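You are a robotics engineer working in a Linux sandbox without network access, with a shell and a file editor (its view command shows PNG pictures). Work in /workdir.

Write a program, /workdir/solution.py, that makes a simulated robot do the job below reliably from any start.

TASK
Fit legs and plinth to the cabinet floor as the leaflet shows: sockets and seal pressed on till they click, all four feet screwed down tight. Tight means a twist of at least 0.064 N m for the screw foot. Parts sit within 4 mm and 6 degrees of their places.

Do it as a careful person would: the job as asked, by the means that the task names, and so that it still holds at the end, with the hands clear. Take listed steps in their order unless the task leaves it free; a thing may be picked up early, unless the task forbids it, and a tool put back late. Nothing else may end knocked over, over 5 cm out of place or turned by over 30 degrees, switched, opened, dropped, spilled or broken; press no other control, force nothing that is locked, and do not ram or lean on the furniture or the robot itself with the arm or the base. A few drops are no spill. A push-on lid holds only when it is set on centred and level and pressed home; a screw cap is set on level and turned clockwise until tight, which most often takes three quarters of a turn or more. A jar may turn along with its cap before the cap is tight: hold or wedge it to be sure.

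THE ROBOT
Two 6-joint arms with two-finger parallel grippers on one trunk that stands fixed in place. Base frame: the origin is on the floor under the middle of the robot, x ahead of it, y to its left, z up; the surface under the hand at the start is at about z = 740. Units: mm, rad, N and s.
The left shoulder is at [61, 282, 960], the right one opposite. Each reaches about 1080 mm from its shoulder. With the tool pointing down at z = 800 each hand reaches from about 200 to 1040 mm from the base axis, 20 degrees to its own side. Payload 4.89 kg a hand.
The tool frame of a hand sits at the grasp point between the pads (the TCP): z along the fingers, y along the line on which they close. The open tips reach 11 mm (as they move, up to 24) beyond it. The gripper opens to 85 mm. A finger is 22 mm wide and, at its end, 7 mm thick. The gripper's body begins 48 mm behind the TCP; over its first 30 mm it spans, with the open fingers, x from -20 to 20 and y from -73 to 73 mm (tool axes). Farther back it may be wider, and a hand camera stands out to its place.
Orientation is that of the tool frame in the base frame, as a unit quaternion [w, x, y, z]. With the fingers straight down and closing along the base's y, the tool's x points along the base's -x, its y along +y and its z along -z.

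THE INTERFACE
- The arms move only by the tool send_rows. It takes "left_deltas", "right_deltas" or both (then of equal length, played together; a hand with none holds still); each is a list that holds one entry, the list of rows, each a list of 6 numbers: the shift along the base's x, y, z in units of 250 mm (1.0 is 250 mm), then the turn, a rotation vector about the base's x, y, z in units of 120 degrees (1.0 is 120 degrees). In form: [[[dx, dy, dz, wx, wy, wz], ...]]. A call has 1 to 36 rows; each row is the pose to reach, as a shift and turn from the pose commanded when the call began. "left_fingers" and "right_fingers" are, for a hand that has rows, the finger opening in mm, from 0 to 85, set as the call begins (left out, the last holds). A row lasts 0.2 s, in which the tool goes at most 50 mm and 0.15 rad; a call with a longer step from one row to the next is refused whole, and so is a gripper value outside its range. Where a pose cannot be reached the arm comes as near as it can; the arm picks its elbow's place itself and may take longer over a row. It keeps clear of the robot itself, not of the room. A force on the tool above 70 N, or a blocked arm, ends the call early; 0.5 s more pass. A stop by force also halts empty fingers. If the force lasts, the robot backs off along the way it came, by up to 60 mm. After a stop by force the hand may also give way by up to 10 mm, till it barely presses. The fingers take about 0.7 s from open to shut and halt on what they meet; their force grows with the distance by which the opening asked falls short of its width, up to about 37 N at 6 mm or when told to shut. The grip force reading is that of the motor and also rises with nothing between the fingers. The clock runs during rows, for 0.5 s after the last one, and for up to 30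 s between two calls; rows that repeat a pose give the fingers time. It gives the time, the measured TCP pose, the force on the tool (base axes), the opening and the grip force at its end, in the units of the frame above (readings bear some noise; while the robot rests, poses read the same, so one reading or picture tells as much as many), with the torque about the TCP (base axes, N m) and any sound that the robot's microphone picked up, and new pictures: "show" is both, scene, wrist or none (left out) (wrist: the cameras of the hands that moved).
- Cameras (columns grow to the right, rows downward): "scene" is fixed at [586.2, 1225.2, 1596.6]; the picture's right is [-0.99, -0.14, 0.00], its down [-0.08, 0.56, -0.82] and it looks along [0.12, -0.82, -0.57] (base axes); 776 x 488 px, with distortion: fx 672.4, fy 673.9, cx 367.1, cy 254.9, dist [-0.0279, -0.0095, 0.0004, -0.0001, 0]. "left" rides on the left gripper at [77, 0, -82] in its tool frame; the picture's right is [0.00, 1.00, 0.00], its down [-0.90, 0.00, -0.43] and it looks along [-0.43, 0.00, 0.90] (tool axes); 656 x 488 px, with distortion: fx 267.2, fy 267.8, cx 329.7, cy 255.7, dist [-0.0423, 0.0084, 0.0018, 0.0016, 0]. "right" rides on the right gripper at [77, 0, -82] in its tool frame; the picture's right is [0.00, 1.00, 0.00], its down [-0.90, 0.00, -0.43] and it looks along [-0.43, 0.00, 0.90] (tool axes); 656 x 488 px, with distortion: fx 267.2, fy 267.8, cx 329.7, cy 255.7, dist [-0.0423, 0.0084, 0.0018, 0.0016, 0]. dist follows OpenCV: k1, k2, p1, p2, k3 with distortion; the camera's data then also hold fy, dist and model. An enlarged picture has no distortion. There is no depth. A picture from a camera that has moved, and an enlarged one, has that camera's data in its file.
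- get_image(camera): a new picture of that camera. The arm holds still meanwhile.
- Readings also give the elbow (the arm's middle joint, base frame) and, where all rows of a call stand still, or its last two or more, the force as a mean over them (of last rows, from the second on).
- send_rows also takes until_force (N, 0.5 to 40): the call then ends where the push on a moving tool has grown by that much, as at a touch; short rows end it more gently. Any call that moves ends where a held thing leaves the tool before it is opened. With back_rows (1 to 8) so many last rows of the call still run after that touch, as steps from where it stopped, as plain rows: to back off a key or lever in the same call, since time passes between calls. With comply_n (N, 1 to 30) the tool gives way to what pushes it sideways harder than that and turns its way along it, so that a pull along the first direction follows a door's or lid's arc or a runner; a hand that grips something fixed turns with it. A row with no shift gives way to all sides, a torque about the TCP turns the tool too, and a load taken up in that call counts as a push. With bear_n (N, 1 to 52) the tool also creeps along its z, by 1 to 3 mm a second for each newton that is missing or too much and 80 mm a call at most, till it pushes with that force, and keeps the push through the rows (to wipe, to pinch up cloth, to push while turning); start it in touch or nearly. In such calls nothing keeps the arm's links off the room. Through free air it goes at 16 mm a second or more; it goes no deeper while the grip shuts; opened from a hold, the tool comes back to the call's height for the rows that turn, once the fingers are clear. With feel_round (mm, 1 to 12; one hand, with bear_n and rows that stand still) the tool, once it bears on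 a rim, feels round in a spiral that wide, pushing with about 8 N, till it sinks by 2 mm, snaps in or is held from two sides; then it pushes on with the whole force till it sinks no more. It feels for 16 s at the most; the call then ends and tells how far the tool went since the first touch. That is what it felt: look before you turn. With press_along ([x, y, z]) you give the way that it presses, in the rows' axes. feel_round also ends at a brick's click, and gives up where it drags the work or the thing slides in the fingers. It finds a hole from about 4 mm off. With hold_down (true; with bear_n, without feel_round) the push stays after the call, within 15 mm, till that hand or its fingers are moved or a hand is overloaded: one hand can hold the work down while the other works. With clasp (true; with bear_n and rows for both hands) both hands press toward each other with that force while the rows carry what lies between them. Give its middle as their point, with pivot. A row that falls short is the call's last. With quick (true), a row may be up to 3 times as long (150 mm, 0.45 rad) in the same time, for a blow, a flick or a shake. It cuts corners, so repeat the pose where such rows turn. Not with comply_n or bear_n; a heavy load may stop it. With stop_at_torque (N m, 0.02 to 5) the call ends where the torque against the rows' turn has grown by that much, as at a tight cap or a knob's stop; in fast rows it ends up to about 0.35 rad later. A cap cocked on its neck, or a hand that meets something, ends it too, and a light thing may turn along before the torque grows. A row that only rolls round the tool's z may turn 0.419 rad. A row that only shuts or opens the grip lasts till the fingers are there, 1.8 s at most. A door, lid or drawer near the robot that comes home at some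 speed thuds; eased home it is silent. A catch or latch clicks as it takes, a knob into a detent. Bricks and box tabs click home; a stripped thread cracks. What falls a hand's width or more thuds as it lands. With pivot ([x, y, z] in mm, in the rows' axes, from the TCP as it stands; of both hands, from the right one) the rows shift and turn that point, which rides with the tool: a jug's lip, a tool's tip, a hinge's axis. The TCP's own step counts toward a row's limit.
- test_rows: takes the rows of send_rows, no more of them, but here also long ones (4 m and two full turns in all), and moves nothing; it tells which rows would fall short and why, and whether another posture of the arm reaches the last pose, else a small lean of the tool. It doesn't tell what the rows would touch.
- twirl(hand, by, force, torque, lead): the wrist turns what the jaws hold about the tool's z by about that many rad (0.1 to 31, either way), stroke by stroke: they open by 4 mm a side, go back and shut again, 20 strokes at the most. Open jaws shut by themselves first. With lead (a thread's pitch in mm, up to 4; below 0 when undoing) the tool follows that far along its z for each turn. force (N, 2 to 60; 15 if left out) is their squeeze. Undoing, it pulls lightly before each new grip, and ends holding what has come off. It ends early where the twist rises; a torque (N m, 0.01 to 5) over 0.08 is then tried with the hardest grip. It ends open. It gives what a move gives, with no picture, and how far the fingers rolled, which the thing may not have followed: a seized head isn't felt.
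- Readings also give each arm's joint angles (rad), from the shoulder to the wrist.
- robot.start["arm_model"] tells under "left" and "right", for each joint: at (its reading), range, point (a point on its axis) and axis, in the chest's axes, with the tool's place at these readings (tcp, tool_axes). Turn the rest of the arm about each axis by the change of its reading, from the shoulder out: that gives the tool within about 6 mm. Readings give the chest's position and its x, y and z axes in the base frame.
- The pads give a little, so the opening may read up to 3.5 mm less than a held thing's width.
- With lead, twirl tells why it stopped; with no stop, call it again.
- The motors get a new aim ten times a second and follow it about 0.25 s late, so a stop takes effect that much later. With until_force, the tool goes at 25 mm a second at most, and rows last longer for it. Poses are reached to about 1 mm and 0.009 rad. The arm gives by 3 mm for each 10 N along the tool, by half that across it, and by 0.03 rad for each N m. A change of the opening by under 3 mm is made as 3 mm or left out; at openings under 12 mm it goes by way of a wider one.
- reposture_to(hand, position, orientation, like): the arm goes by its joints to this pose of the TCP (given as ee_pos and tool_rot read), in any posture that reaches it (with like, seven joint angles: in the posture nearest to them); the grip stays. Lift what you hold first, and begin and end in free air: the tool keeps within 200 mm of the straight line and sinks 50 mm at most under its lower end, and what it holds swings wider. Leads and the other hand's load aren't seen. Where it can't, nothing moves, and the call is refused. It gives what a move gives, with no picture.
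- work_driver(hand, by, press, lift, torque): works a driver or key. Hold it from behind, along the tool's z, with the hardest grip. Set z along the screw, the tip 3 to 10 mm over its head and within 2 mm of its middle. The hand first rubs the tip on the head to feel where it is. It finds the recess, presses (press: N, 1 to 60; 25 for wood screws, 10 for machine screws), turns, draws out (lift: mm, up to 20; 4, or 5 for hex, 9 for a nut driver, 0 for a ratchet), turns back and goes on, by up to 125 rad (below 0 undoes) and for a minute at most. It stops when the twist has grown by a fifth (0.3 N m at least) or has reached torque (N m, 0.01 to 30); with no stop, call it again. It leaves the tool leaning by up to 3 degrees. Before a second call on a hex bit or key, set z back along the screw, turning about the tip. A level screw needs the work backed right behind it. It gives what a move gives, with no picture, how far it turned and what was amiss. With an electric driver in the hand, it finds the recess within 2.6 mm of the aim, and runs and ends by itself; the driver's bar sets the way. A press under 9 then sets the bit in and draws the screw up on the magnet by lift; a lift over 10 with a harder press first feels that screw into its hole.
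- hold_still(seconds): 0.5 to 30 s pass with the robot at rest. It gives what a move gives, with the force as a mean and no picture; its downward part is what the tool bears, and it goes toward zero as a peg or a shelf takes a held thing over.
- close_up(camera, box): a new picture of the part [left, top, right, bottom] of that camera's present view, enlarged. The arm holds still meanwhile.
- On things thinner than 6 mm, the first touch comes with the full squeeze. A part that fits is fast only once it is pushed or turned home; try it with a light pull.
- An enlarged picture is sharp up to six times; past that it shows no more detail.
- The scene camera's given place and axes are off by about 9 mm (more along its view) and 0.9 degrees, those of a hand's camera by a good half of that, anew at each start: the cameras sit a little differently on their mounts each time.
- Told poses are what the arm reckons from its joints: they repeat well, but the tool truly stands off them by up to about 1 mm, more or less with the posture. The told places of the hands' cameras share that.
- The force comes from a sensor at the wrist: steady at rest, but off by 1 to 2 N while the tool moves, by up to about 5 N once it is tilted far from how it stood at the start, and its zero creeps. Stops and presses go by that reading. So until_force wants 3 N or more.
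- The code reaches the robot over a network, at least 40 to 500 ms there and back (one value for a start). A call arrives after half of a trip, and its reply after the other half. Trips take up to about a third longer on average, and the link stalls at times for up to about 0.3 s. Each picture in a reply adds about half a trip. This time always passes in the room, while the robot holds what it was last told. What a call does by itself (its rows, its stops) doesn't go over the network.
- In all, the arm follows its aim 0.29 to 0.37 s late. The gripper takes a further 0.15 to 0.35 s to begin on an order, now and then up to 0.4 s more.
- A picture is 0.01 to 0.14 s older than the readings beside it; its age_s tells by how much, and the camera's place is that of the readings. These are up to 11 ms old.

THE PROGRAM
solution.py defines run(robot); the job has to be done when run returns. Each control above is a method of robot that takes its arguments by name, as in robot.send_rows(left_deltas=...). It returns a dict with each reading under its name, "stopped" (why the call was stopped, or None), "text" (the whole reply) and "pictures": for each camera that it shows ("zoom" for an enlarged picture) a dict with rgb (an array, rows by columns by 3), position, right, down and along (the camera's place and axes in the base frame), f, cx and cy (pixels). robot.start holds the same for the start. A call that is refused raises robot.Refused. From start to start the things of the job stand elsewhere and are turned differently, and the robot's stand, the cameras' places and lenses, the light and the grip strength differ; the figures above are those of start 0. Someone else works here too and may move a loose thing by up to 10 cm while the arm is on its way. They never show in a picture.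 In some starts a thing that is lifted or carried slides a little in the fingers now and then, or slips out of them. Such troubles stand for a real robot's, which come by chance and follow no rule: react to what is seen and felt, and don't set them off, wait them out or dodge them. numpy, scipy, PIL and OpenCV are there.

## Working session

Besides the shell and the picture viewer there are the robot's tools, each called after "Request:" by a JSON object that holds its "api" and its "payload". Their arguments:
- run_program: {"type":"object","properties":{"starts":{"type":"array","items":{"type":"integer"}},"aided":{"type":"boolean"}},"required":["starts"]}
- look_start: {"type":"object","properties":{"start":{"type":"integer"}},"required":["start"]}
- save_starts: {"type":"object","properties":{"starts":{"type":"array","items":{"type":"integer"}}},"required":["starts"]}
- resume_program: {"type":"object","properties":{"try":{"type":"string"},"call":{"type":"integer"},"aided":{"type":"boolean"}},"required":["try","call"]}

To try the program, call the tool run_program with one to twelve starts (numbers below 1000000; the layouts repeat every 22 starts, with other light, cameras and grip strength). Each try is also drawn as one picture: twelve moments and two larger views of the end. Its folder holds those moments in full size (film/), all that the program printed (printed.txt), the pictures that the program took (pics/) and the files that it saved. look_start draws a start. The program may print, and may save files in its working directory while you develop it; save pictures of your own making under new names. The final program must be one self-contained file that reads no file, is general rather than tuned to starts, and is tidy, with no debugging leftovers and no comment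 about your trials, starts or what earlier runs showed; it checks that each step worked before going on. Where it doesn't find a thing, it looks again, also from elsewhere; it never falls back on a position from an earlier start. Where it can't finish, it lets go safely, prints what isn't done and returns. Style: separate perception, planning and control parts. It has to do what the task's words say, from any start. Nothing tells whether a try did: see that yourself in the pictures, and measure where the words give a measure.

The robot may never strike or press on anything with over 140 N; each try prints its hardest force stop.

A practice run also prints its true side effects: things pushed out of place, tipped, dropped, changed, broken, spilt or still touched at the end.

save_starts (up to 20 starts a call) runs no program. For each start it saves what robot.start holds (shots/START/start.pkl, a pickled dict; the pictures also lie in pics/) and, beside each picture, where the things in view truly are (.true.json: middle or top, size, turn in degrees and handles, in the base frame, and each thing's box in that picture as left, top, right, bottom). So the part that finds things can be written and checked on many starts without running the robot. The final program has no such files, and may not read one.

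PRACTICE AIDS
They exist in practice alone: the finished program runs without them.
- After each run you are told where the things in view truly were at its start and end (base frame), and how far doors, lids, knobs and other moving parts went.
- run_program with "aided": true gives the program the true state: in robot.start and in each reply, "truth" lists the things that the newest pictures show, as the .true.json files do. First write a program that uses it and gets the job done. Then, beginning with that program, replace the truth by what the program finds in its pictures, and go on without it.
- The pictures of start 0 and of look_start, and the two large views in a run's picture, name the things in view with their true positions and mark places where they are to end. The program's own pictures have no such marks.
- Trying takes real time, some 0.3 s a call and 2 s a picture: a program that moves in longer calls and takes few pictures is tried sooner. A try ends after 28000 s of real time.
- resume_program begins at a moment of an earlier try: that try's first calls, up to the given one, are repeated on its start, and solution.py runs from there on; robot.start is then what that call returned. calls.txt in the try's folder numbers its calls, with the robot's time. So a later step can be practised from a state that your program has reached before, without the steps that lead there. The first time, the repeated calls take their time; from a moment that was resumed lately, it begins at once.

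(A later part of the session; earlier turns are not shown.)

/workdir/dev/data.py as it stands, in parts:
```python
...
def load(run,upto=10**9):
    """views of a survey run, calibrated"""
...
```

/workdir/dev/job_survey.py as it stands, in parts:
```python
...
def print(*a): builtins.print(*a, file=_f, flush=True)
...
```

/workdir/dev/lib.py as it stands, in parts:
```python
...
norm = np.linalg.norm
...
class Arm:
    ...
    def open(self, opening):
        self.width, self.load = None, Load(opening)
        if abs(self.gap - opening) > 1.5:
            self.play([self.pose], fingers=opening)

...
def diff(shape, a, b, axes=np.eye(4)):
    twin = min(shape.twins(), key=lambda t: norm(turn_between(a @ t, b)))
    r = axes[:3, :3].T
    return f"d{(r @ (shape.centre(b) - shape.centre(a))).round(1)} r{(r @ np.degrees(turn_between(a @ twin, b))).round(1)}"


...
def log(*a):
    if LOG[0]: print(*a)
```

Request:
{"api": "run_program", "payload": {"starts": [56,57,58,59,60,61,62,63,64,65,66,68], "aided": true}}

```text
start 56: the program ran to its end; ended at 2065 s after 818 calls; force stops 0; side effects: none; picture: runs/018_start56/film.png
truly, at the start (base frame, mm): leg tube middle [849.0, 465.0, 805.0], turned -90.0 degrees; leg tube middle [1020.0, 504.0, 756.0], turned 81.0 degrees; leg tube middle [943.0, 300.0, 802.0], turned 133.0 degrees; leg tube middle [766.0, 263.0, 802.0], turned 123.0 degrees; plinth clip middle [623.0, 260.0, 762.0], turned 90.0 degrees; plinth clip middle [934.0, -186.0, 764.0], turned 54.0 degrees; plinth board middle [795.0, -334.0, 813.0], turned 180.0 degrees; leg socket middle [659.0, 488.0, 774.0], turned -40.0 degrees; screw foot middle [690.0, -138.0, 769.0], turned -90.0 degrees; leg socket middle [630.0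, 332.0, 766.0], turned -23.0 degrees; screw foot middle [638.0, -220.0, 769.0], turned -23.0 degrees; leg socket middle [755.0, 470.0, 774.0], turned -90.0 degrees; screw foot middle [785.0, -138.0, 769.0], turned -90.0 degrees; leg socket middle [755.0, 370.0, 774.0], turned -90.0 degrees; screw foot middle [785.0, -224.0, 769.0], turned -90.0 degrees; plinth seal middle [795.0, -285.0, 766.0], turned 0.0 degrees
truly, at the end (base frame, mm): leg tube middle [839.0, -30.0, 828.0], turned 180.0 degrees; leg tube middle [709.0, 171.0, 828.0], turned -2.0 degrees; leg tube middle [708.0, -30.0, 828.0], turned 88.0 degrees; leg tube middle [840.0, 170.0, 828.0], turned 89.0 degrees; plinth clip middle [852.0, -29.0, 812.0], turned -87.0 degrees; plinth clip middle [853.0, 170.0, 812.0], turned -89.0 degrees; plinth board middle [893.0, 72.0, 827.0], turned -90.0 degrees; leg socket middle [838.0, -30.0, 780.0], turned -90.0 degrees; screw foot middle [839.0, -30.0, 873.0], turned -87.0 degrees; leg socket middle [710.0, 171.0, 780.0], turned -90.0 degrees; screw foot middle [840.0, 170.0, 873.0], turned 5.0 degrees; leg socket middle [708.0, -30.0, 780.0], turned -90.0 degrees; screw foot middle [708.0, -30.0, 873.0], turned -91.0 degrees; leg socket middle [839.0, 170.0, 780.0], turned -90.0 degrees; screw foot middle [709.0, 171.0, 873.0], turned -92.0 degrees; plinth seal middle [765.0, -260.0, 759.0], turned 1.0 degrees
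leg tube 1: the leg tube did not come up with the hand
leg tube 4: the left hand has lost what it held
plinth seal 1: the left hand has lost what it held
plinth seal 1: the hand did not get hold of the plinth seal
plinth seal 1: the hand did not get hold of the plinth seal
plinth seal 1: the hand did not get hold of the plinth seal
plinth seal 1: the hand did not get hold of the plinth seal
plinth seal 1: the hand did not get hold of the plinth seal
plinth seal 1: the hand did not get hold of the plinth seal
Stopped: a plinth seal could not be fitted
Not done: plinth seal 1
[dev] real 4062 s (robot 3873, cpu 121), sim 2065 s, calls 818, pictures 206

start 57: the program ran to its end; ended at 1502 s after 577 calls; force stops 0; side effects: none; picture: runs/018_start57/film.png
truly, at the start (base frame, mm): leg tube middle [774.0, 474.0, 756.0], turned -2.0 degrees; leg tube middle [703.0, 301.0, 802.0], turned 134.0 degrees; leg tube middle [638.0, 238.0, 802.0], turned -65.0 degrees; leg tube middle [660.0, 171.0, 802.0], turned 43.0 degrees; plinth clip middle [619.0, -84.0, 759.0], turned 160.0 degrees; plinth clip middle [942.0, -250.0, 764.0], turned -136.0 degrees; plinth board middle [795.0, -434.0, 813.0], turned 180.0 degrees; leg socket middle [677.0, 416.0, 767.0], turned -97.0 degrees; screw foot middle [690.0, -238.0, 769.0], turned -90.0 degrees; leg socket middle [751.0, 172.0, 772.0], turned 92.0 degrees; screw foot middle [690.0, -324.0, 769.0], turned -90.0 degrees; leg socket middle [778.0, 256.0, 774.0], turned -23.0 degrees; screw foot middle [843.0, -235.0, 769.0], turned 72.0 degrees; leg socket middle [936.0, 173.0, 772.0], turned -160.0 degrees; screw foot middle [785.0, -324.0, 769.0], turned -90.0 degrees; plinth seal middle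 [795.0, -385.0, 766.0], turned 0.0 degrees
truly, at the end (base frame, mm): leg tube middle [710.0, 70.0, 828.0], turned 178.0 degrees; leg tube middle [840.0, 69.0, 828.0], turned 89.0 degrees; leg tube middle [839.0, -130.0, 828.0], turned -92.0 degrees; leg tube middle [709.0, -130.0, 828.0], turned -2.0 degrees; plinth clip middle [852.0, 70.0, 812.0], turned -89.0 degrees; plinth clip middle [852.0, -131.0, 812.0], turned -92.0 degrees; plinth board middle [890.0, -30.0, 828.0], turned -90.0 degrees; leg socket middle [709.0, -130.0, 780.0], turned -90.0 degrees; screw foot middle [840.0, 69.0, 873.0], turned -59.0 degrees; leg socket middle [839.0, -130.0, 780.0], turned 90.0 degrees; screw foot middle [709.0, -130.0, 873.0], turned -32.0 degrees; leg socket middle [840.0, 69.0, 780.0], turned -90.0 degrees; screw foot middle [839.0, -130.0, 873.0], turned 72.0 degrees; leg socket middle [710.0, 70.0, 780.0], turned -90.0 degrees; screw foot middle [710.0, 69.0, 873.0], turned -32.0 degrees; plinth seal middle [905.0, -30.0, 881.0], turned 90.0 degrees
All parts are fitted.
[dev] real 3171 s (robot 2997, cpu 68), sim 1502 s, calls 577, pictures 133

start 58: the program ran to its end; ended at 1704 s after 649 calls; force stops 0; side effects: none; picture: runs/018_start58/film.png
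truly, at the start (base frame, mm): leg tube middle [940.0, 288.0, 802.0], turned -38.0 degrees; leg tube middle [876.0, 587.0, 756.0], turned 2.0 degrees; leg tube middle [667.0, 408.0, 802.0], turned 108.0 degrees; leg tube middle [873.0, 322.0, 802.0], turned 21.0 degrees; plinth clip middle [778.0, 278.0, 764.0], turned -90.0 degrees; plinth clip middle [865.0, -225.0, 764.0], turned 79.0 degrees; plinth board middle [795.0, -334.0, 813.0], turned 180.0 degrees; leg socket middle [693.0, 550.0, 764.0], turned -6.0 degrees; screw foot middle [690.0, -138.0, 769.0], turned -90.0 degrees; leg socket middle [656.0, 326.0, 772.0], turned 12.0 degrees; screw foot middle [674.0, -216.0, 769.0], turned -112.0 degrees; leg socket middle [768.0, 497.0, 774.0], turned 68.0 degrees; screw foot middle [785.0, -138.0, 769.0], turned -90.0 degrees; leg socket middle [755.0, 370.0, 774.0], turned -90.0 degrees; screw foot middle [980.0, -208.0, 764.0], turned 1.0 degrees; plinth seal middle [795.0, -285.0, 766.0], turned 0.0 degrees
truly, at the end (base frame, mm): leg tube middle [709.0, -29.0, 828.0], turned -92.0 degrees; leg tube middle [711.0, 170.0, 828.0], turned -92.0 degrees; leg tube middle [841.0, 169.0, 828.0], turned 90.0 degrees; leg tube middle [840.0, -31.0, 828.0], turned 0.0 degrees; plinth clip middle [853.0, -31.0, 812.0], turned -91.0 degrees; plinth clip middle [855.0, 169.0, 812.0], turned -92.0 degrees; plinth board middle [894.0, 67.0, 827.0], turned -90.0 degrees; leg socket middle [711.0, 170.0, 780.0], turned -90.0 degrees; screw foot middle [709.0, -29.0, 873.0], turned -92.0 degrees; leg socket middle [709.0, -29.0, 780.0], turned -90.0 degrees; screw foot middle [841.0, 169.0, 873.0], turned -82.0 degrees; leg socket middle [841.0, 170.0, 780.0],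 turned 90.0 degrees; screw foot middle [840.0, -31.0, 873.0], turned -89.0 degrees; leg socket middle [839.0, -31.0, 780.0], turned -90.0 degrees; screw foot middle [711.0, 170.0, 873.0], turned 39.0 degrees; plinth seal middle [908.0, 67.0, 881.0], turned -90.0 degrees
All parts are fitted.
[dev] real 3675 s (robot 3433, cpu 104), sim 1704 s, calls 649, pictures 143

start 59: the program ran to its end; ended at 1663 s after 699 calls; force stops 0; side effects: none; picture: runs/018_start59/film.png
truly, at the start (base frame, mm): leg tube middle [849.0, 365.0, 805.0], turned -90.0 degrees; leg tube middle [874.0, 467.0, 756.0], turned 180.0 degrees; leg tube middle [941.0, 175.0, 802.0], turned 130.0 degrees; leg tube middle [973.0, 483.0, 756.0], turned -17.0 degrees; plinth clip middle [819.0, 200.0, 764.0], turned -5.0 degrees; plinth clip middle [910.0, -288.0, 764.0], turned 1.0 degrees; plinth board middle [795.0, -434.0, 813.0], turned 180.0 degrees; leg socket middle [712.0, 414.0, 767.0], turned 66.0 degrees; screw foot middle [690.0, -238.0, 769.0], turned -90.0 degrees; leg socket middle [670.0, 270.0, 774.0], turned -90.0 degrees; screw foot middle [677.0, -322.0, 769.0], turned -166.0 degrees; leg socket middle [777.0, 290.0, 774.0], turned 24.0 degrees; screw foot middle [785.0, -238.0, 769.0], turned -90.0 degrees; leg socket middle [653.0, 190.0, 772.0], turned 167.0 degrees; screw foot middle [775.0, -328.0, 769.0], turned -166.0 degrees; plinth seal middle [795.0, -385.0, 766.0], turned 0.0 degrees
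truly, at the end (base frame, mm): leg tube middle [839.0, -130.0, 828.0], turned -92.0 degrees; leg tube middle [709.0, -130.0, 828.0], turned -180.0 degrees; leg tube middle [840.0, 69.0, 828.0], turned 89.0 degrees; leg tube middle [710.0, 70.0, 828.0], turned -92.0 degrees; plinth clip middle [853.0, 70.0, 812.0], turned -88.0 degrees; plinth clip middle [852.0, -130.0, 812.0], turned -88.0 degrees; plinth board middle [891.0, -26.0, 827.0], turned -90.0 degrees; leg socket middle [710.0, 70.0, 780.0], turned 90.0 degrees; screw foot middle [839.0, -130.0, 873.0], turned -92.0 degrees; leg socket middle [840.0, 69.0, 780.0], turned -90.0 degrees; screw foot middle [709.0, -130.0, 873.0], turned -104.0 degrees; leg socket middle [709.0, -130.0, 780.0], turned -90.0 degrees; screw foot middle [840.0, 69.0, 873.0], turned -60.0 degrees; leg socket middle [839.0, -130.0, 780.0], turned 90.0 degrees; screw foot middle [710.0, 70.0, 873.0], turned -78.0 degrees; plinth seal middle [905.0, -35.0, 881.0], turned 90.0 degrees
All parts are fitted.
[dev] real 3794 s (robot 3581, cpu 71), sim 1663 s, calls 699, pictures 151

start 60: the program ran to its end; ended at 1570 s after 632 calls; force stops 0; side effects: none; picture: runs/018_start60/film.png
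truly, at the start (base frame, mm): leg tube middle [702.0, 266.0, 802.0], turned -81.0 degrees; leg tube middle [864.0, 338.0, 802.0], turned 24.0 degrees; leg tube middle [926.0, 307.0, 802.0], turned -130.0 degrees; leg tube middle [921.0, 385.0, 805.0], turned -90.0 degrees; plinth clip middle [778.0, 278.0, 764.0], turned -90.0 degrees; plinth clip middle [902.0, -233.0, 764.0], turned 97.0 degrees; plinth board middle [795.0, -334.0, 813.0], turned 180.0 degrees; leg socket middle [670.0, 470.0, 774.0], turned -90.0 degrees; screw foot middle [646.0, -122.0, 769.0], turned -88.0 degrees; leg socket middle [670.0, 370.0, 774.0], turned -90.0 degrees; screw foot middle [690.0, -224.0, 769.0], turned -90.0 degrees; leg socket middle [761.0, 515.0, 767.0], turned 57.0 degrees; screw foot middle [824.0, -130.0, 769.0], turned 179.0 degrees; leg socket middle [755.0, 370.0, 774.0], turned -90.0 degrees; screw foot middle [816.0, -226.0, 769.0], turned -103.0 degrees; plinth seal middle [795.0, -285.0, 766.0], turned 0.0 degrees
truly, at the end (base frame, mm): leg tube middle [839.0, -31.0, 828.0], turned -91.0 degrees; leg tube middle [842.0, 169.0, 828.0], turned 0.0 degrees; leg tube middle [709.0, -30.0, 828.0], turned 178.0 degrees; leg tube middle [711.0, 170.0, 828.0], turned 178.0 degrees; plinth clip middle [853.0, -31.0, 812.0], turned -90.0 degrees; plinth clip middle [855.0, 170.0, 812.0], turned -89.0 degrees; plinth board middle [894.0, 69.0, 827.0], turned -91.0 degrees; leg socket middle [841.0, 170.0, 780.0], turned -90.0 degrees; screw foot middle [709.0, -30.0, 873.0], turned -91.0 degrees; leg socket middle [709.0, -30.0, 780.0], turned -90.0 degrees; screw foot middle [843.0, 169.0, 873.0], turned -61.0 degrees; leg socket middle [711.0, 170.0,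 780.0], turned 90.0 degrees; screw foot middle [839.0, -31.0, 873.0], turned -153.0 degrees; leg socket middle [839.0, -31.0, 780.0], turned -90.0 degrees; screw foot middle [711.0, 170.0, 873.0], turned -14.0 degrees; plinth seal middle [908.0, 69.0, 881.0], turned -91.0 degrees
All parts are fitted.
[dev] real 3562 s (robot 3299, cpu 116), sim 1570 s, calls 632, pictures 152

start 61: the program ran to its end; ended at 1145 s after 460 calls; force stops 0; side effects: wl leg0 on the floor; picture: runs/018_start61/film.png
truly, at the start (base frame, mm): leg tube middle [1016.0, 429.0, 756.0], turned 82.0 degrees; leg tube middle [880.0, 586.0, 756.0], turned -2.0 degrees; leg tube middle [849.0, 385.0, 805.0], turned -90.0 degrees; leg tube middle [792.0, 267.0, 802.0], turned 115.0 degrees; plinth clip middle [902.0, 298.0, 764.0], turned 63.0 degrees; plinth clip middle [944.0, -141.0, 764.0], turned -40.0 degrees; plinth board middle [795.0, -334.0, 813.0], turned 180.0 degrees; leg socket middle [646.0, 517.0, 766.0], turned 64.0 degrees; screw foot middle [635.0, -144.0, 769.0], turned 169.0 degrees; leg socket middle [671.0, 317.0, 773.0], turned 97.0 degrees; screw foot middle [690.0, -224.0, 769.0], turned -90.0 degrees; leg socket middle [773.0, 489.0, 774.0], turned -177.0 degrees; screw foot middle [771.0, -127.0, 769.0], turned 100.0 degrees; leg socket middle [755.0, 370.0, 774.0], turned -90.0 degrees; screw foot middle [828.0, -208.0, 769.0], turned -79.0 degrees; plinth seal middle [795.0, -285.0, 766.0], turned 0.0 degrees
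truly, at the end (base frame, mm): leg tube middle [400.0, 203.0, 16.0], turned 23.0 degrees; leg tube middle [709.0, -31.0, 828.0], turned -90.0 degrees; leg tube middle [839.0, 169.0, 828.0], turned -90.0 degrees; leg tube middle [840.0, -31.0, 828.0], turned 91.0 degrees; plinth clip middle [902.0, 298.0, 764.0], turned 63.0 degrees; plinth clip middle [945.0, -141.0, 764.0], turned -40.0 degrees; plinth board middle [795.0, -334.0, 813.0], turned 180.0 degrees; leg socket middle [710.0, 169.0, 780.0], turned 90.0 degrees; screw foot middle [635.0, -144.0, 769.0], turned 169.0 degrees; leg socket middle [839.0, -31.0, 780.0], turned 90.0 degrees; screw foot middle [690.0, -224.0, 769.0], turned -90.0 degrees; leg socket middle [840.0, 169.0, 780.0], turned 90.0 degrees; screw foot middle [771.0, -127.0, 769.0], turned 100.0 degrees; leg socket middle [709.0, -31.0, 780.0], turned -90.0 degrees; screw foot middle [828.0, -208.0, 769.0], turned -79.0 degrees; plinth seal middle [795.0, -285.0, 766.0], turned 0.0 degrees
leg tube 4: the left hand has lost what it held
leg tube 4: no leg tube is to be found
leg tube 4: no leg tube is to be found
leg tube 4: no leg tube is to be found
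leg tube 4: no leg tube is to be found
leg tube 4: no leg tube is to be found
leg tube 4: no leg tube is to be found
Stopped: a leg tube could not be fitted
Not done: leg tube 4, plinth clip 1, plinth clip 2, screw foot 1, screw foot 2, screw foot 3, screw foot 4, plinth board 1, plinth seal 1
[dev] real 1916 s (robot 1549, cpu 200), sim 1145 s, calls 460, pictures 159

start 62: the program ran to its end; ended at 1780 s after 651 calls; force stops 0; side effects: none; picture: runs/018_start62/film.png
truly, at the start (base frame, mm): leg tube middle [796.0, 390.0, 802.0], turned -105.0 degrees; leg tube middle [903.0, 565.0, 756.0], turned 166.0 degrees; leg tube middle [1025.0, 460.0, 756.0], turned 95.0 degrees; leg tube middle [802.0, 309.0, 802.0], turned -54.0 degrees; plinth clip middle [684.0, 279.0, 764.0], turned -23.0 degrees; plinth clip middle [901.0, -179.0, 764.0], turned 103.0 degrees; plinth board middle [795.0, -334.0, 813.0], turned 180.0 degrees; leg socket middle [656.0, 496.0, 774.0], turned -129.0 degrees; screw foot middle [690.0, -138.0, 769.0], turned -90.0 degrees; leg socket middle [670.0, 370.0, 774.0], turned -90.0 degrees; screw foot middle [690.0, -224.0, 769.0], turned -90.0 degrees; leg socket middle [774.0, 475.0, 774.0], turned -2.0 degrees; screw foot middle [785.0, -138.0, 769.0], turned -90.0 degrees; leg socket middle [882.0, 314.0, 772.0], turned 77.0 degrees; screw foot middle [785.0, -224.0, 769.0], turned -90.0 degrees; plinth seal middle [795.0, -285.0, 766.0], turned 0.0 degrees
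truly, at the end (base frame, mm): leg tube middle [842.0, 169.0, 828.0], turned -90.0 degrees; leg tube middle [709.0, -29.0, 828.0], turned 88.0 degrees; leg tube middle [711.0, 171.0, 828.0], turned -2.0 degrees; leg tube middle [840.0, -30.0, 828.0], turned -90.0 degrees; plinth clip middle [853.0, -30.0, 812.0], turned -89.0 degrees; plinth clip middle [855.0, 170.0, 812.0], turned -88.0 degrees; plinth board middle [894.0, 71.0, 827.0], turned -91.0 degrees; leg socket middle [841.0, 170.0, 780.0], turned -90.0 degrees; screw foot middle [840.0, -30.0, 873.0], turned -90.0 degrees; leg socket middle [711.0, 171.0, 780.0], turned -90.0 degrees; screw foot middle [842.0, 169.0, 873.0], turned -69.0 degrees; leg socket middle [839.0, -30.0, 780.0], turned -90.0 degrees; screw foot middle [709.0, -29.0, 873.0], turned -89.0 degrees; leg socket middle [709.0, -29.0, 780.0], turned 90.0 degrees; screw foot middle [711.0, 171.0, 873.0], turned -91.0 degrees; plinth seal middle [908.0, 71.0, 881.0], turned -91.0 degrees
plinth clip 2: the hand did not get hold of the plinth clip
All parts are fitted.
[dev] real 3861 s (robot 3617, cpu 113), sim 1780 s, calls 651, pictures 152

start 63: the program ran to its end; ended at 1541 s after 623 calls; force stops 0; side effects: none; picture: runs/018_start63/film.png
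truly, at the start (base frame, mm): leg tube middle [812.0, 331.0, 802.0], turned -99.0 degrees; leg tube middle [862.0, 253.0, 802.0], turned 4.0 degrees; leg tube middle [957.0, 396.0, 802.0], turned -96.0 degrees; leg tube middle [937.0, 292.0, 802.0], turned -178.0 degrees; plinth clip middle [778.0, 278.0, 764.0], turned -90.0 degrees; plinth clip middle [917.0, -218.0, 764.0], turned 172.0 degrees; plinth board middle [795.0, -334.0, 813.0], turned -180.0 degrees; leg socket middle [628.0, 528.0, 760.0], turned 35.0 degrees; screw foot middle [690.0, -138.0, 769.0], turned -90.0 degrees; leg socket middle [658.0, 298.0, 772.0], turned -89.0 degrees; screw foot middle [657.0, -229.0, 769.0], turned -79.0 degrees; leg socket middle [776.0, 519.0, 766.0], turned 136.0 degrees; screw foot middle [785.0, -138.0, 769.0], turned -90.0 degrees; leg socket middle [755.0, 370.0, 774.0], turned -90.0 degrees; screw foot middle [785.0, -224.0, 769.0], turned -90.0 degrees; plinth seal middle [795.0, -285.0, 766.0], turned 0.0 degrees
truly, at the end (base frame, mm): leg tube middle [709.0, -30.0, 828.0], turned -91.0 degrees; leg tube middle [839.0, -31.0, 828.0], turned 0.0 degrees; leg tube middle [710.0, 170.0, 828.0], turned -92.0 degrees; leg tube middle [840.0, 169.0, 828.0], turned 179.0 degrees; plinth clip middle [853.0, 169.0, 812.0], turned -91.0 degrees; plinth clip middle [853.0, -31.0, 812.0], turned -91.0 degrees; plinth board middle [892.0, 68.0, 827.0], turned -90.0 degrees; leg socket middle [710.0, 170.0, 780.0], turned -90.0 degrees; screw foot middle [839.0, -31.0, 873.0], turned -90.0 degrees; leg socket middle [839.0, -31.0, 780.0], turned -90.0 degrees; screw foot middle [840.0, 169.0, 873.0], turned -49.0 degrees; leg socket middle [709.0, -30.0,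 780.0], turned 90.0 degrees; screw foot middle [709.0, -30.0, 873.0], turned -90.0 degrees; leg socket middle [840.0, 169.0, 780.0], turned -90.0 degrees; screw foot middle [710.0, 170.0, 873.0], turned -92.0 degrees; plinth seal middle [906.0, 68.0, 881.0], turned -90.0 degrees
All parts are fitted.
[dev] real 3504 s (robot 3285, cpu 92), sim 1540 s, calls 623, pictures 147

start 64: the program ran to its end; ended at 2040 s after 677 calls; force stops 0; side effects: none; picture: runs/018_start64/film.png
truly, at the start (base frame, mm): leg tube middle [1007.0, 97.0, 771.0], turned -178.0 degrees; leg tube middle [843.0, 404.0, 802.0], turned -89.0 degrees; leg tube middle [692.0, 194.0, 802.0], turned -161.0 degrees; leg tube middle [1019.0, 293.0, 756.0], turned 90.0 degrees; plinth clip middle [785.0, 192.0, 764.0], turned 101.0 degrees; plinth clip middle [867.0, -305.0, 764.0], turned 147.0 degrees; plinth board middle [795.0, -434.0, 813.0], turned 180.0 degrees; leg socket middle [699.0, 417.0, 766.0], turned 112.0 degrees; screw foot middle [690.0, -238.0, 769.0], turned -90.0 degrees; leg socket middle [670.0, 270.0, 774.0], turned -90.0 degrees; screw foot middle [690.0, -324.0, 769.0], turned -90.0 degrees; leg socket middle [913.0, 220.0, 772.0], turned -156.0 degrees; screw foot middle [771.0, -247.0, 769.0], turned 167.0 degrees; leg socket middle [752.0, 308.0, 774.0], turned 101.0 degrees; screw foot middle [785.0, -324.0, 769.0], turned -90.0 degrees; plinth seal middle [795.0, -385.0, 766.0], turned 0.0 degrees
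truly, at the end (base frame, mm): leg tube middle [708.0, -130.0, 828.0], turned 178.0 degrees; leg tube middle [839.0, 70.0, 828.0], turned -90.0 degrees; leg tube middle [838.0, -130.0, 828.0], turned 180.0 degrees; leg tube middle [709.0, 70.0, 828.0], turned 90.0 degrees; plinth clip middle [851.0, 71.0, 812.0], turned -87.0 degrees; plinth clip middle [850.0, -129.0, 812.0], turned -86.0 degrees; plinth board middle [889.0, -28.0, 827.0], turned -90.0 degrees; leg socket middle [709.0, 70.0, 780.0], turned 90.0 degrees; screw foot middle [838.0, -130.0, 873.0], turned -90.0 degrees; leg socket middle [838.0, -130.0, 780.0], turned -90.0 degrees; screw foot middle [708.0, -130.0, 873.0], turned -32.0 degrees; leg socket middle [708.0, -130.0, 780.0], turned -90.0 degrees; screw foot middle [839.0, 70.0, 873.0], turned -137.0 degrees; leg socket middle [839.0, 70.0, 780.0], turned 90.0 degrees; screw foot middle [709.0, 70.0, 873.0], turned -30.0 degrees; plinth seal middle [903.0, -28.0, 881.0], turned 90.0 degrees
leg socket 1: the leg socket is not where it was thought to be
All parts are fitted.
[dev] real 4595 s (robot 4382, cpu 78), sim 2040 s, calls 677, pictures 150

start 65: the program ran to its end; ended at 1495 s after 609 calls; force stops 0; side effects: none; picture: runs/018_start65/film.png
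truly, at the start (base frame, mm): leg tube middle [912.0, 582.0, 756.0], turned -177.0 degrees; leg tube middle [1011.0, 411.0, 756.0], turned 86.0 degrees; leg tube middle [845.0, 288.0, 802.0], turned -145.0 degrees; leg tube middle [910.0, 279.0, 802.0], turned 132.0 degrees; plinth clip middle [620.0, 187.0, 760.0], turned -169.0 degrees; plinth clip middle [943.0, -205.0, 764.0], turned -173.0 degrees; plinth board middle [795.0, -334.0, 813.0], turned -180.0 degrees; leg socket middle [670.0, 470.0, 774.0], turned -90.0 degrees; screw foot middle [638.0, -132.0, 769.0], turned -28.0 degrees; leg socket middle [646.0, 296.0, 772.0], turned 35.0 degrees; screw foot middle [690.0, -224.0, 769.0], turned -90.0 degrees; leg socket middle [746.0, 527.0, 766.0], turned -116.0 degrees; screw foot middle [831.0, -136.0, 769.0], turned -64.0 degrees; leg socket middle [769.0, 347.0, 774.0], turned 168.0 degrees; screw foot middle [785.0, -224.0, 769.0], turned -90.0 degrees; plinth seal middle [795.0, -285.0, 766.0], turned 0.0 degrees
truly, at the end (base frame, mm): leg tube middle [709.0, -30.0, 828.0], turned -2.0 degrees; leg tube middle [710.0, 170.0, 828.0], turned -2.0 degrees; leg tube middle [839.0, -31.0, 828.0], turned 179.0 degrees; leg tube middle [840.0, 170.0, 828.0], turned 90.0 degrees; plinth clip middle [854.0, 169.0, 812.0], turned -92.0 degrees; plinth clip middle [852.0, -31.0, 812.0], turned -93.0 degrees; plinth board middle [893.0, 66.0, 827.0], turned -90.0 degrees; leg socket middle [839.0, -30.0, 780.0], turned -90.0 degrees; screw foot middle [839.0, -31.0, 873.0], turned -29.0 degrees; leg socket middle [840.0, 170.0, 780.0], turned 90.0 degrees; screw foot middle [840.0, 170.0, 873.0], turned -60.0 degrees; leg socket middle [710.0, 170.0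, 780.0], turned -90.0 degrees; screw foot middle [709.0, -30.0, 873.0], turned -65.0 degrees; leg socket middle [709.0, -30.0, 780.0], turned 90.0 degrees; screw foot middle [710.0, 170.0, 873.0], turned -92.0 degrees; plinth seal middle [907.0, 66.0, 881.0], turned -90.0 degrees
All parts are fitted.
[dev] real 3189 s (robot 2998, cpu 63), sim 1495 s, calls 609, pictures 138

start 66: the program ran to its end; ended at 1563 s after 595 calls; force stops 0; side effects: none; picture: runs/018_start66/film.png
truly, at the start (base frame, mm): leg tube middle [856.0, 477.0, 756.0], turned -177.0 degrees; leg tube middle [974.0, 470.0, 756.0], turned 163.0 degrees; leg tube middle [807.0, 232.0, 802.0], turned -71.0 degrees; leg tube middle [929.0, 188.0, 802.0], turned -38.0 degrees; plinth clip middle [778.0, 178.0, 764.0], turned -90.0 degrees; plinth clip middle [948.0, -314.0, 764.0], turned 45.0 degrees; plinth board middle [795.0, -434.0, 813.0], turned 180.0 degrees; leg socket middle [670.0, 370.0, 774.0], turned -90.0 degrees; screw foot middle [690.0, -238.0, 769.0], turned -90.0 degrees; leg socket middle [648.0, 267.0, 774.0], turned -167.0 degrees; screw foot middle [690.0, -324.0, 769.0], turned -90.0 degrees; leg socket middle [773.0, 308.0, 774.0], turned 131.0 degrees; screw foot middle [785.0, -238.0, 769.0], turned -90.0 degrees; leg socket middle [678.0, 181.0, 772.0], turned 71.0 degrees; screw foot middle [765.0, -324.0, 769.0], turned 165.0 degrees; plinth seal middle [795.0, -385.0, 766.0], turned 0.0 degrees
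truly, at the end (base frame, mm): leg tube middle [709.0, -130.0, 828.0], turned 88.0 degrees; leg tube middle [710.0, 70.0, 828.0], turned 88.0 degrees; leg tube middle [839.0, -131.0, 828.0], turned -92.0 degrees; leg tube middle [840.0, 70.0, 828.0], turned -92.0 degrees; plinth clip middle [851.0, -131.0, 812.0], turned -90.0 degrees; plinth clip middle [852.0, 70.0, 812.0], turned -90.0 degrees; plinth board middle [891.0, -28.0, 827.0], turned -90.0 degrees; leg socket middle [840.0, 69.0, 780.0], turned -90.0 degrees; screw foot middle [839.0, -131.0, 873.0], turned -92.0 degrees; leg socket middle [710.0, 70.0, 780.0], turned 90.0 degrees; screw foot middle [709.0, -130.0, 873.0], turned -27.0 degrees; leg socket middle [708.0, -130.0, 780.0], turned 90.0 degrees; screw foot middle [840.0, 70.0, 873.0], turned -61.0 degrees; leg socket middle [838.0, -131.0, 780.0], turned 90.0 degrees; screw foot middle [710.0, 70.0, 873.0], turned -133.0 degrees; plinth seal middle [905.0, -28.0, 881.0], turned 90.0 degrees
leg socket 2: the leg socket is not where it was thought to be
All parts are fitted.
[dev] real 3281 s (robot 3102, cpu 59), sim 1563 s, calls 595, pictures 140

start 68: the program ran to its end; ended at 1635 s after 683 calls; force stops 0; side effects: none; picture: runs/018_start68/film.png
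truly, at the start (base frame, mm): leg tube middle [858.0, 354.0, 802.0], turned 35.0 degrees; leg tube middle [1030.0, 538.0, 756.0], turned 95.0 degrees; leg tube middle [916.0, 366.0, 802.0], turned -151.0 degrees; leg tube middle [1024.0, 411.0, 756.0], turned 83.0 degrees; plinth clip middle [682.0, 392.0, 764.0], turned -82.0 degrees; plinth clip middle [977.0, -74.0, 758.0], turned -163.0 degrees; plinth board middle [795.0, -234.0, 813.0], turned 180.0 degrees; leg socket middle [646.0, 588.0, 774.0], turned 158.0 degrees; screw foot middle [654.0, -36.0, 769.0], turned 113.0 degrees; leg socket middle [670.0, 470.0, 774.0], turned -90.0 degrees; screw foot middle [655.0, -122.0, 769.0], turned -34.0 degrees; leg socket middle [758.0, 556.0, 774.0], turned 95.0 degrees; screw foot middle [785.0, -38.0, 769.0], turned -90.0 degrees; leg socket middle [780.0, 462.0, 774.0], turned 152.0 degrees; screw foot middle [853.0, -122.0, 769.0], turned -72.0 degrees; plinth seal middle [795.0, -185.0, 766.0], turned 0.0 degrees
truly, at the end (base frame, mm): leg tube middle [840.0, 269.0, 828.0], turned -2.0 degrees; leg tube middle [710.0, 271.0, 828.0], turned 178.0 degrees; leg tube middle [839.0, 70.0, 828.0], turned 178.0 degrees; leg tube middle [709.0, 70.0, 828.0], turned 88.0 degrees; plinth clip middle [851.0, 69.0, 812.0], turned -92.0 degrees; plinth clip middle [853.0, 270.0, 812.0], turned -88.0 degrees; plinth board middle [890.0, 170.0, 827.0], turned -90.0 degrees; leg socket middle [709.0, 70.0, 780.0], turned 90.0 degrees; screw foot middle [709.0, 70.0, 873.0], turned 111.0 degrees; leg socket middle [839.0, 70.0, 780.0], turned -90.0 degrees; screw foot middle [840.0, 269.0, 873.0], turned -5.0 degrees; leg socket middle [840.0, 269.0, 780.0], turned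 90.0 degrees; screw foot middle [839.0, 70.0, 873.0], turned -92.0 degrees; leg socket middle [710.0, 271.0, 780.0], turned 90.0 degrees; screw foot middle [710.0, 271.0, 873.0], turned -44.0 degrees; plinth seal middle [904.0, 170.0, 881.0], turned -91.0 degrees
leg tube 3: the left hand has lost what it held
All parts are fitted.
[dev] real 3344 s (robot 3134, cpu 83), sim 1635 s, calls 683, pictures 165
```

```bash
cd /workdir; sed -n '1,8p;100,104p' /tmp/mem.txt; for s in 56 61 68; do echo "=== $s"; grep -B9 -A6 "TROUBLE.*\(lost what\|come up\)" runs/018_start$s/dev.txt | cut -c1-150; done
```

```text
bash: line 172: setsid: command not found
=== 56
  off seat d[-0.7  0.5  0. ] r[ 0.  0. -0.]
leg tube 0 [346 s]: left from [848. 466. 804.] tilt 10 cost 0.1 
  inspect q 0.78/132 d[ 0.2 -0.3  0.4] r[-0.1  0.1  0. ]
  at grasp [-0.4  0.7  0. ]
  lifted 31.6 [-0.9 -0.2 -1.3]
  first q 0.74/173 d[ 2.4  0.7 16.1] r[ 6.9 -0.6 36.7]
  slid? q 0.63/179 d[ 2.3  0.6 16.4] r[ 6.9 -0.4 36.2]
  in hand q 0.76/172 d[ 2.3  0.7 16.3] r[ 7.1 -0.5 37.7]
    ! ["stopped in row 8 (left hand): the force on the tool changed by as much as was asked; the commanded pose now lies on the row's line"]
TROUBLE the leg tube did not come up with the hand 385.3
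  search [849. 466. 804.] ['leg tube']
  found leg tube [848.3 465.6 803.9] lean 0 q 0.77
leg tube 0 [404 s]: left from [848. 466. 804.] tilt 10 cost 0.1 
  inspect q 0.78/133 d[-0.2 -0.3  0.5] r[-0.1  0.2  0. ]
  at grasp [0.  0.2 0.1]
  lifted 31.6 [-1.2 -0.2 -1. ]
--
  in hand q 0.77/191 d[-0.5  0.3  0. ] r[-0.2 -0.1  0.1]
    ! ["stopped in row 7 (left hand): the force on the tool changed by as much as was asked; the commanded pose now lies on the row's line"]
  inspect q 0.78/239 d[ 0.4 -1.8 -0.2] r[ 4.7  2.5 -0. ]
leg tube 3 [594 s]: left from [724. 289. 768.] tilt 50 cost 4.7 
  inspect q 0.82/189 d[0.7 1.  0. ] r[-0.5 -0.1  0.1]
  at grasp [0.1 0.3 0.1]
  lifted 31.6 [ 2.3 -1.3 -1.5]
  in hand q 0.77/167 d[0.  1.2 0.6] r[2.7 0.2 2.4]
    ! ['heard: thud', 'stopped in row 6 (left hand): the held thing left the tool; the commanded pose is now the measured one']
TROUBLE the left hand has lost what it held 631.9
    ! ['left hand out of reach, approached as far as the arm can: row 7 (row 7: joint 3 at its end (1 is at the shoulder); short by 4.0 mm']
  search [ 719.  296. 1030.] ['leg tube']
  found leg tube [757.6 308.1 767.3] lean 90 q 0.72
leg tube 3 [651 s]: left from [758. 308. 767.] tilt 50 cost 10.9 rest
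  inspect q 0.77/185 d[1.1 0.3 0.4] r[ 0.2 -0.  -0.4]
  at grasp [-0.1 -0.9  0.4]
--
  touch h -0.3 [-0.  0.] [0.8 0.4 3.4]
  inspect q 0.80/472 d[3.2 0.3 0.5] r[-0.   4.   0.1]
  off seat d[0.1 1.3 1.1] r[ 0.1  0.1 -0.5]
plinth seal 0 [1697 s]: left from [ 793. -285.  766.] tilt 30 cost 4.2 
  inspect q 0.90/181 d[ 0.3  0.9 -0.2] r[-0.1  0.1  0.2]
  at grasp [ 0.4 -0.   0.8]
  lifted 23.2 [-1.2 -0.4 -1.8]
  in hand q 0.88/79 d[0.  0.8 0.1] r[-0.  -0.1 -0.4]
    ! ['heard: thud', 'stopped in row 8 (left hand): the held thing left the tool; the commanded pose is now the measured one']
TROUBLE the left hand has lost what it held 1730.0
  search [ 752. -242. 1100.] ['plinth seal']
  found plinth seal [ 831.4 -259.   759.1] lean 0 q 0.56
plinth seal 0 [1758 s]: left from [ 831. -259.  759.] tilt 40 cost 6.4 
  inspect q 0.69/144 d[0.1 0.9 0.2] r[-0.1 -0.5  0. ]
    ! ["stopped in row 11 (left hand): the force on the tool changed by as much as was asked; the commanded pose now lies on the row's lin"]
  at grasp [-9.4 -0.6 13.8]
=== 61
  unloaded h 0.9 [ 0.  -0.5] [-0.1  0.2  0.7]
  inspect q 0.68/122 d[-0.1 -0.2 -0.7] r[0.1 0.6 0.5]
  off seat d[ 0.4 -0.5  0.3] r[0.2 0.6 0.9]
leg tube 3 [576 s]: left from [1017.  428.  754.] tilt 105 cost 13.6 rest
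  inspect q 0.60/235 d[0.2 0.3 0.5] r[-0.6  0.5  0.3]
  at grasp [ 0.5 -0.7  0.2]
  lifted 32.0 [-0.5  0.2 -2. ]
  in hand q 0.63/225 d[ 0.1 -0.1  0.4] r[ 1.4 -0.8 -0.4]
    ! ['stopped in row 16 (left hand): the held thing left the tool; the commanded pose is now the measured one']
TROUBLE the left hand has lost what it held 613.2
    ! ['heard: thud, thud, thud']
  search [676. 290. 832.] ['leg tube']
  seated? leg tube q 0.11/638 d[ 2.6 -1.7  0.8] r[ 0.8 -1.  -0.1]
  survey ['leg tube']
  floor q 0.72/628 d[-1.5  0.8  0. ] r[-0.  -0.   0.1]
  seated? leg tube q 0.14/600 d[-0.9 -1.6  1.9] r[-0.7  0.6  0.1]
=== 68
  touch h 0.4 [ 0.5 -0.3] [-0.8  0.5  1.5]
  inspect q 0.83/125 d[-1.   0.1  0.3] r[ 0.3 -0.   0.3]
  off seat d[-1.2  0.3  0.6] r[0.1 0.1 0.6]
leg tube 2 [389 s]: left from [1023.  411.  755.] tilt 105 cost 12.5 rest
  inspect q 0.63/236 d[ 0.7  0.4 -0.3] r[ 0.5  0.2 -0.1]
  at grasp [-0.4 -0.3 -0.1]
  lifted 32.0 [-0.5  0.9 -1. ]
  in hand q 0.66/223 d[0.4 0.  0.2] r[-0.1 -0.8 -0. ]
    ! ['stopped in row 4 (left hand): the held thing left the tool; the commanded pose is now the measured one']
TROUBLE the left hand has lost what it held 415.5
  search [1024.  411.  860.] ['leg tube']
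  found leg tube [1007.9  350.2  754.2] lean 90 q 0.57
leg tube 2 [433 s]: left from [1008.  350.  754.] tilt 105 cost 11.6 rest
  inspect q 0.60/232 d[ 0.1  0.1 -0.5] r[ 0.6 -1.  -0.1]
  at grasp [-0.1  0.5  0.4]
  lifted 31.6 [-0.7  0.7 -0.9]
```

```bash
cd /workdir && for s in 59 65 58; do echo "=== $s"; sed -n '/^plinth board/,$p' runs/018_start$s/dev.txt | grep -v "! \[\"stopped" | cut -c1-120; done
```

```text
=== 59
plinth board 0 [1388 s]: right from [ 796. -435.  814.] tilt 20 cost 2.1 
  host q 0.82/147 d[-1.   2.8  0.7] r[-0.1 -0.   1.4]
  host q 0.84/151 d[0.3 2.  0.8] r[-0.2  0.1  0.8]
  inspect q 0.65/317 d[-0.5 -0.5  0.4] r[-0.6 -0.4  0.1]
  at grasp [-0.4 -0.  -0.3]
  lifted 16.0 [-0.2 -0.7 -3. ]
  in hand q 0.74/206 d[-0.8 -0.   0.2] r[ 0.5  0.3 -0.3]
  in hand q 0.69/202 d[-1.2  1.2 -0.6] r[-1.  -0.2  0.2]
  touch h 2.1 [0.3 0.5] [-0.3 -0.5  1.8]
  inspect q 0.70/273 d[-1.3  0.2 -0.7] r[ 0.1 -0.4  0. ]
  off seat d[-1.7  3.9  1.6] r[ 0.6 -0.  -0.3]
plinth seal 0 [1446 s]: right from [ 796. -386.  767.] tilt 30 cost 2.4 
  inspect q 0.90/147 d[ 0.1 -0.1  1.1] r[ 0.1  0.1 -0. ]
  at grasp [-0.4 -0.   0.4]
  lifted 23.2 [ 0.  -0.6  0.4]
  in hand q 0.77/92 d[ 0.2 -0.6  0.3] r[-0.2 -0.3 -0.1]
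  in hand q 0.88/88 d[ 0.2 -0.8  0.2] r[-0.3  0.4  0. ]
  host q 0.53/493 d[-1.4 -1.6  0.6] r[ 0.1  0.  -0.1]
  touch h 2.2 [ 0.3 -0.6] [0.1 0.5 1.3]
    16 N h 2.1 [ 0.1  1.6 11.6]
    24 N h 2.0 [-1.5  1.5 21.8]
    33 N h 1.9 [-2.8  1.  29.7]
    42 N h 1.7 [-3.7 -0.4 38.1]
    50 N h -11.6 [-3.  -0.9 38.5]
  press h -11.6 [ 0.3 -1.4] [-3.  -0.9 38.5]
  unloaded h -11.3 [ 0.5 -1. ] [ 0.1 -0.1  1.8]
  inspect q 0.94/148 d[ 0.2 -0.5  2.6] r[-0.3  0.3  0. ]
  from above right 9
  inspect q 0.84/243 d[ 0.1 -0.2 -0.7] r[ 0.2 -0.2 -0.2]
  tips touch -0.3 [ 0.2 -0.1  0.8]
  tips press -1.3 [-1.5 -0.7 41.7]
  inspect q 0.85/243 d[-0.1 -0.  -0.3] r[ 0.  -0.2  0. ]
  from above left 6
  inspect q 0.86/250 d[-0.3 -1.8 -1.4] r[ 0.2 -0.1  0.3]
  tips touch 0.8 [ 0.6 -0.3  1.1]
  tips press -0.2 [-0.8  0.2 42.6]
  inspect q 0.83/250 d[-0.1 -0.1 -0. ] r[-0.   0.1 -0. ]
  from above right 0
  inspect q 0.81/246 d[1.  0.9 1.4] r[ 0.2 -0.1 -0.1]
  tips touch -0.3 [0.3 0.1 1.3]
  tips press -1.0 [-2.  -0.7 42.4]
  inspect q 0.81/252 d[-0.  -0.   0.3] r[-0.1  0.2 -0. ]
  from above right 9
  inspect q 0.85/243 d[ 0.   0.5 -0.2] r[ 0.  -0.2 -0. ]
  tips touch -0.5 [-0.5  0.   0.5]
  tips press -1.1 [-2.2 -0.8 41.7]
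  inspect q 0.86/243 d[0.  0.3 0. ] r[-0.1 -0.1 -0. ]
  off seat d[-0.6 -2.7  1.8] r[ 0.  -0.1 -0.1]
=== 65
plinth board 0 [1367 s]: right from [ 795. -334.  812.] tilt 20 cost 7.2 
  host q 0.82/152 d[-0.8  1.4 -0.3] r[ 0.2  0.1 -0.8]
  host q 0.83/145 d[-1.3  0.6 -0.3] r[ 0.2  0.1 -3.3]
  inspect q 0.82/307 d[-0.  -0.2  0.2] r[0.  0.  0.1]
  at grasp [ 0.1  0.2 -0.6]
  lifted 16.0 [-0.8  0.6 -4.7]
  in hand q 0.87/70 d[-0.2 -0.3 -0.1] r[-0.3 -0.3 -0. ]
  in hand q 0.74/70 d[-0.1  0.6 -0.2] r[ 0.1  0.6 -0. ]
  touch h -1.5 [ 0.4 -0. ] [-0.6 -0.3  0.4]
  inspect q 0.78/289 d[ 2.1 -1.1 -0.3] r[0.1 2.1 0.1]
  off seat d[ 0.4 -1.1 -1. ] r[ 0.1 -1.9 -0.2]
plinth seal 0 [1416 s]: left from [ 795. -285.  764.] tilt 40 cost 4.7 
  inspect q 0.90/136 d[-0.  -1.7  0.5] r[ 0.3 -0.1 -0.4]
  at grasp [ 0.2  0.  -0.4]
  lifted 22.8 [ 0.4  0.3 -2.3]
  in hand q 0.87/103 d[ 0.   0.3 -0.5] r[0.1 0.2 0.1]
  in hand q 0.85/101 d[-0.1  0.4 -0. ] r[0. 0. 0.]
  host q 0.61/337 d[-0.7 -2.5 -0.2] r[ 0.  -0.  -0.1]
  touch h 1.3 [ 0.5 -0. ] [ 0.8 -0.4  0.6]
    16 N h 1.1 [ 0.4 -0.1 13.7]
    ! ['heard: snap']
    24 N h -0.2 [-0.4 -0.  22.4]
  press h -0.2 [0.6 0.2] [-0.4 -0.  22.4]
  unloaded h -0.1 [0.1 0.2] [0.9 1.  2.7]
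  off seat d[-0.7 -2.5  0. ] r[ 0.   0.  -0.1]
=== 58
plinth board 0 [1570 s]: right from [ 795. -334.  813.] tilt 20 cost 7.7 
  host q 0.84/157 d[-0.3  0.6  0.4] r[-0.1 -0.  -1.9]
  host q 0.84/155 d[-1.4  0.1  0.4] r[-0.1 -0.  -0.7]
  inspect q 0.84/261 d[-0.5 -0.1  0.4] r[-0.  -0.   0.1]
  at grasp [ 0.3 -0.9 -0.2]
  lifted 16.1 [-0.3  0.5 -3.2]
  in hand q 0.84/90 d[ 0.5 -0.8  0.1] r[-0.4  0.   0.2]
  in hand q 0.66/90 d[-1.   0.4  0.3] r[ 0.4  0.1 -0.2]
  touch h -0.3 [ 0.1 -0.3] [ 0.5 -0.3  3. ]
  inspect q 0.72/505 d[ 2.1 -0.1  1.4] r[-0.2  3.2  0.2]
  off seat d[ 0.4 -0.7  1.9] r[-0.2 -0.8 -0.3]
plinth seal 0 [1625 s]: left from [ 794. -285.  766.] tilt 40 cost 4.4 
  inspect q 0.83/146 d[-0.1 -0.2  0.6] r[ 0.1  0.2 -0.4]
  at grasp [-0.  0.  0.]
  lifted 23.2 [ 1.5 -2.  -0.9]
  in hand q 0.66/110 d[ 0.  -0.4 -0.7] r[ 0.   0.1 -0. ]
  in hand q 0.83/115 d[-0.3  0.7 -0.6] r[ 0.1 -0.3  0.3]
  host q 0.68/295 d[ 1.5 -1.3 -0.6] r[ 0.1 -0.3 -0.6]
  touch h 12.7 [-0.2  0.1] [ 0.1  0.2 -0.2]
    ! ['heard: snap']
    16 N h 2.9 [-0.5 -0.2  9.3]
  press h 2.9 [-0.3  0.2] [-0.5 -0.2  9.3]
  unloaded h 2.9 [-0.4  0.2] [0.6 0.  1.2]
  off seat d[ 1.2 -1.5  0. ] r[ 0.   0.  -0.6]
```

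```bash
cd /workdir && python3 - <<'E'
import pickle,numpy as np
for run in ('018_start56','018_start61','018_start68','016_start48'):
    L=pickle.load(open(f'/workdir/runs/{run}/log.pkl','rb'))
    for n,(nm,k,r) in enumerate(L):
        if 'left the tool' in (r.get('stopped') or ''):
            side='left' if 'left_deltas' in k else 'right'
            print('==',run,n)
            for m in range(n-4,n+2):
                nm2,k2,r2=L[m]
                if side+'_ee_pos' in r2 and nm2=='send_rows':
                    rows=np.array(k2.get(side+'_deltas',[[[0]*6]])[0]); st=np.diff(np.r_[np.zeros((1,6)),rows],axis=0)
                    print(m,r2['clock'],len(rows),'step',np.linalg.norm(st[:,:3],axis=1).max().round(3)*250,np.linalg.norm(st[:,3:],axis=1).max().round(3)*120,{a:b for a,b in k2.items() if 'deltas' not in a},r2[side+'_ee_pos'],r2[side+'_finger_gap'],r2[side+'_finger_force'],r2[side+'_force'],(r2['stopped'] or '')[:20])
                else: print(m,nm2,[(t['name'],t['centre'],t['tilt']) for t in r2.get('truth',[])][:3])
E
```

```text
== 018_start56 326
322 625.1 12 step 4.5 0.0 {'until_force': 6} [745.6, 302.4, 780.5] 50.4 0.0 [2.4, -1.3, -0.5] 
323 626.8 1 step 0.0 0.0 {'left_fingers': 0.0} [745.6, 302.4, 780.6] 31.6 42.2 [2.2, -1.1, -0.5] 
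324 629.4 9 step 5.0 0.0 {'until_force': 14} [745.5, 302.2, 825.9] 31.6 42.2 [2.3, -1.3, -1.5] 
325 close_up [('leg tube', [838.0, -30.0, 828.0], 0), ('leg tube', [723.0, 289.0, 813.0], 90), ('leg tube', [708.0, -30.0, 828.0], 0)]
326 631.9 33 step 41.25 7.800000000000001 {} [740.9, 308.1, 1043.7] 0.0 33.5 [2.4, -1.1, -0.5] stopped in row 6 (le
327 633.5 1 step 0.0 0.0 {'left_fingers': 42.0} [740.6, 308.1, 1044.1] 42.4 0.2 [2.4, -1.4, -1.0] 
== 018_start56 683
679 1723.3 11 step 5.0 0.0 {'until_force': 6} [750.0, -283.9, 785.9] 40.7 0.2 [-0.9, -0.5, 0.0] 
680 1724.7 1 step 0.0 0.0 {'left_fingers': 0.0} [749.9, -283.8, 786.0] 23.2 42.0 [-0.7, -0.5, -0.5] 
681 1727.3 9 step 5.0 0.0 {'until_force': 14} [750.0, -283.9, 830.2] 23.2 41.9 [-1.2, -0.4, -1.8] 
682 close_up [('leg tube', [839.0, -30.0, 828.0], 0), ('leg tube', [709.0, 171.0, 828.0], 0), ('leg tube', [708.0, -30.0, 828.0], 0)]
683 1730.0 31 step 42.0 7.92 {} [708.3, -242.0, 1120.0] 0.0 24.6 [-0.9, -0.5, -0.6] stopped in row 8 (le
684 1731.6 1 step 0.0 0.0 {'left_fingers': 33.0} [708.3, -242.0, 1119.9] 32.8 0.1 [-0.6, -0.5, -0.9] 
== 018_start61 265
261 603.2 12 step 4.75 0.0 {'until_force': 6} [1026.9, 424.7, 770.9] 50.5 0.0 [-0.5, -0.2, -0.5] 
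262 605.1 1 step 0.0 0.0 {'left_fingers': 0.0} [1026.8, 424.8, 771.1] 32.0 48.0 [-0.6, -0.2, -0.6] 
263 608.2 9 step 5.0 0.0 {'until_force': 14} [1026.9, 425.2, 815.6] 32.0 48.1 [-0.5, 0.2, -2.0] 
264 close_up [('leg tube', [1016.0, 429.0, 800.0], 90), ('leg tube', [709.0, -31.0, 828.0], 0), ('leg tube', [839.0, 169.0, 828.0], 0)]
265 613.2 18 step 41.75 1.44 {} [686.3, 286.9, 848.6] 0.0 38.9 [-0.4, 0.2, -0.9] stopped in row 16 (l
266 615.2 1 step 0.0 0.0 {'left_fingers': 42.0} [686.3, 286.8, 848.8] 42.2 0.1 [-0.5, 0.3, -1.0] 
== 018_start68 233
229 409.9 11 step 5.0 0.0 {'until_force': 6} [1032.8, 408.2, 769.9] 50.3 0.0 [-0.7, 1.3, 0.5] 
230 411.4 1 step 0.0 0.0 {'left_fingers': 0.0} [1032.9, 408.4, 770.2] 32.0 40.6 [-0.8, 1.4, 1.0] 
231 413.9 9 step 5.0 0.0 {'until_force': 14} [1033.2, 408.3, 814.8] 32.0 40.6 [-0.5, 0.9, -1.0] 
232 close_up [('leg tube', [840.0, 270.0, 828.0], 0), ('leg tube', [1030.0, 538.0, 756.0], 90), ('leg tube', [840.0, 70.0, 828.0], 0)]
233 415.5 22 step 42.0 3.48 {} [1033.1, 408.2, 876.2] 0.0 30.8 [-0.9, 1.5, -0.5] stopped in row 4 (le
234 417.2 1 step 0.0 0.0 {'left_fingers': 42.0} [1033.0, 408.0, 876.4] 42.5 0.0 [-0.6, 1.4, -0.3] 
== 016_start48 632
628 1598.5 2 step 0.25 0.6 {} [755.8, -447.4, 908.9] 33.9 0.1 [-0.3, 0.3, 0.4] 
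629 1601.5 11 step 5.0 0.0 {'until_force': 6} [773.9, -448.6, 858.3] 33.9 0.2 [-0.1, 0.3, 0.7] 
630 1603.1 1 step 0.0 0.0 {'right_fingers': 0.0} [773.9, -448.5, 858.4] 16.0 35.3 [0.2, 0.8, 2.6] 
631 1605.7 9 step 5.0 0.0 {'until_force': 20} [774.2, -448.8, 903.3] 16.0 35.6 [0.4, 0.3, -2.1] 
632 1607.9 14 step 37.25 7.68 {} [913.4, -288.1, 907.5] 0.0 28.8 [0.2, 0.2, -0.1] stopped in row 7 (ri
633 1609.5 1 step 0.0 0.0 {'right_fingers': 26.0} [913.4, -288.5, 907.4] 25.9 0.0 [0.4, -0.2, -0.2] 
```

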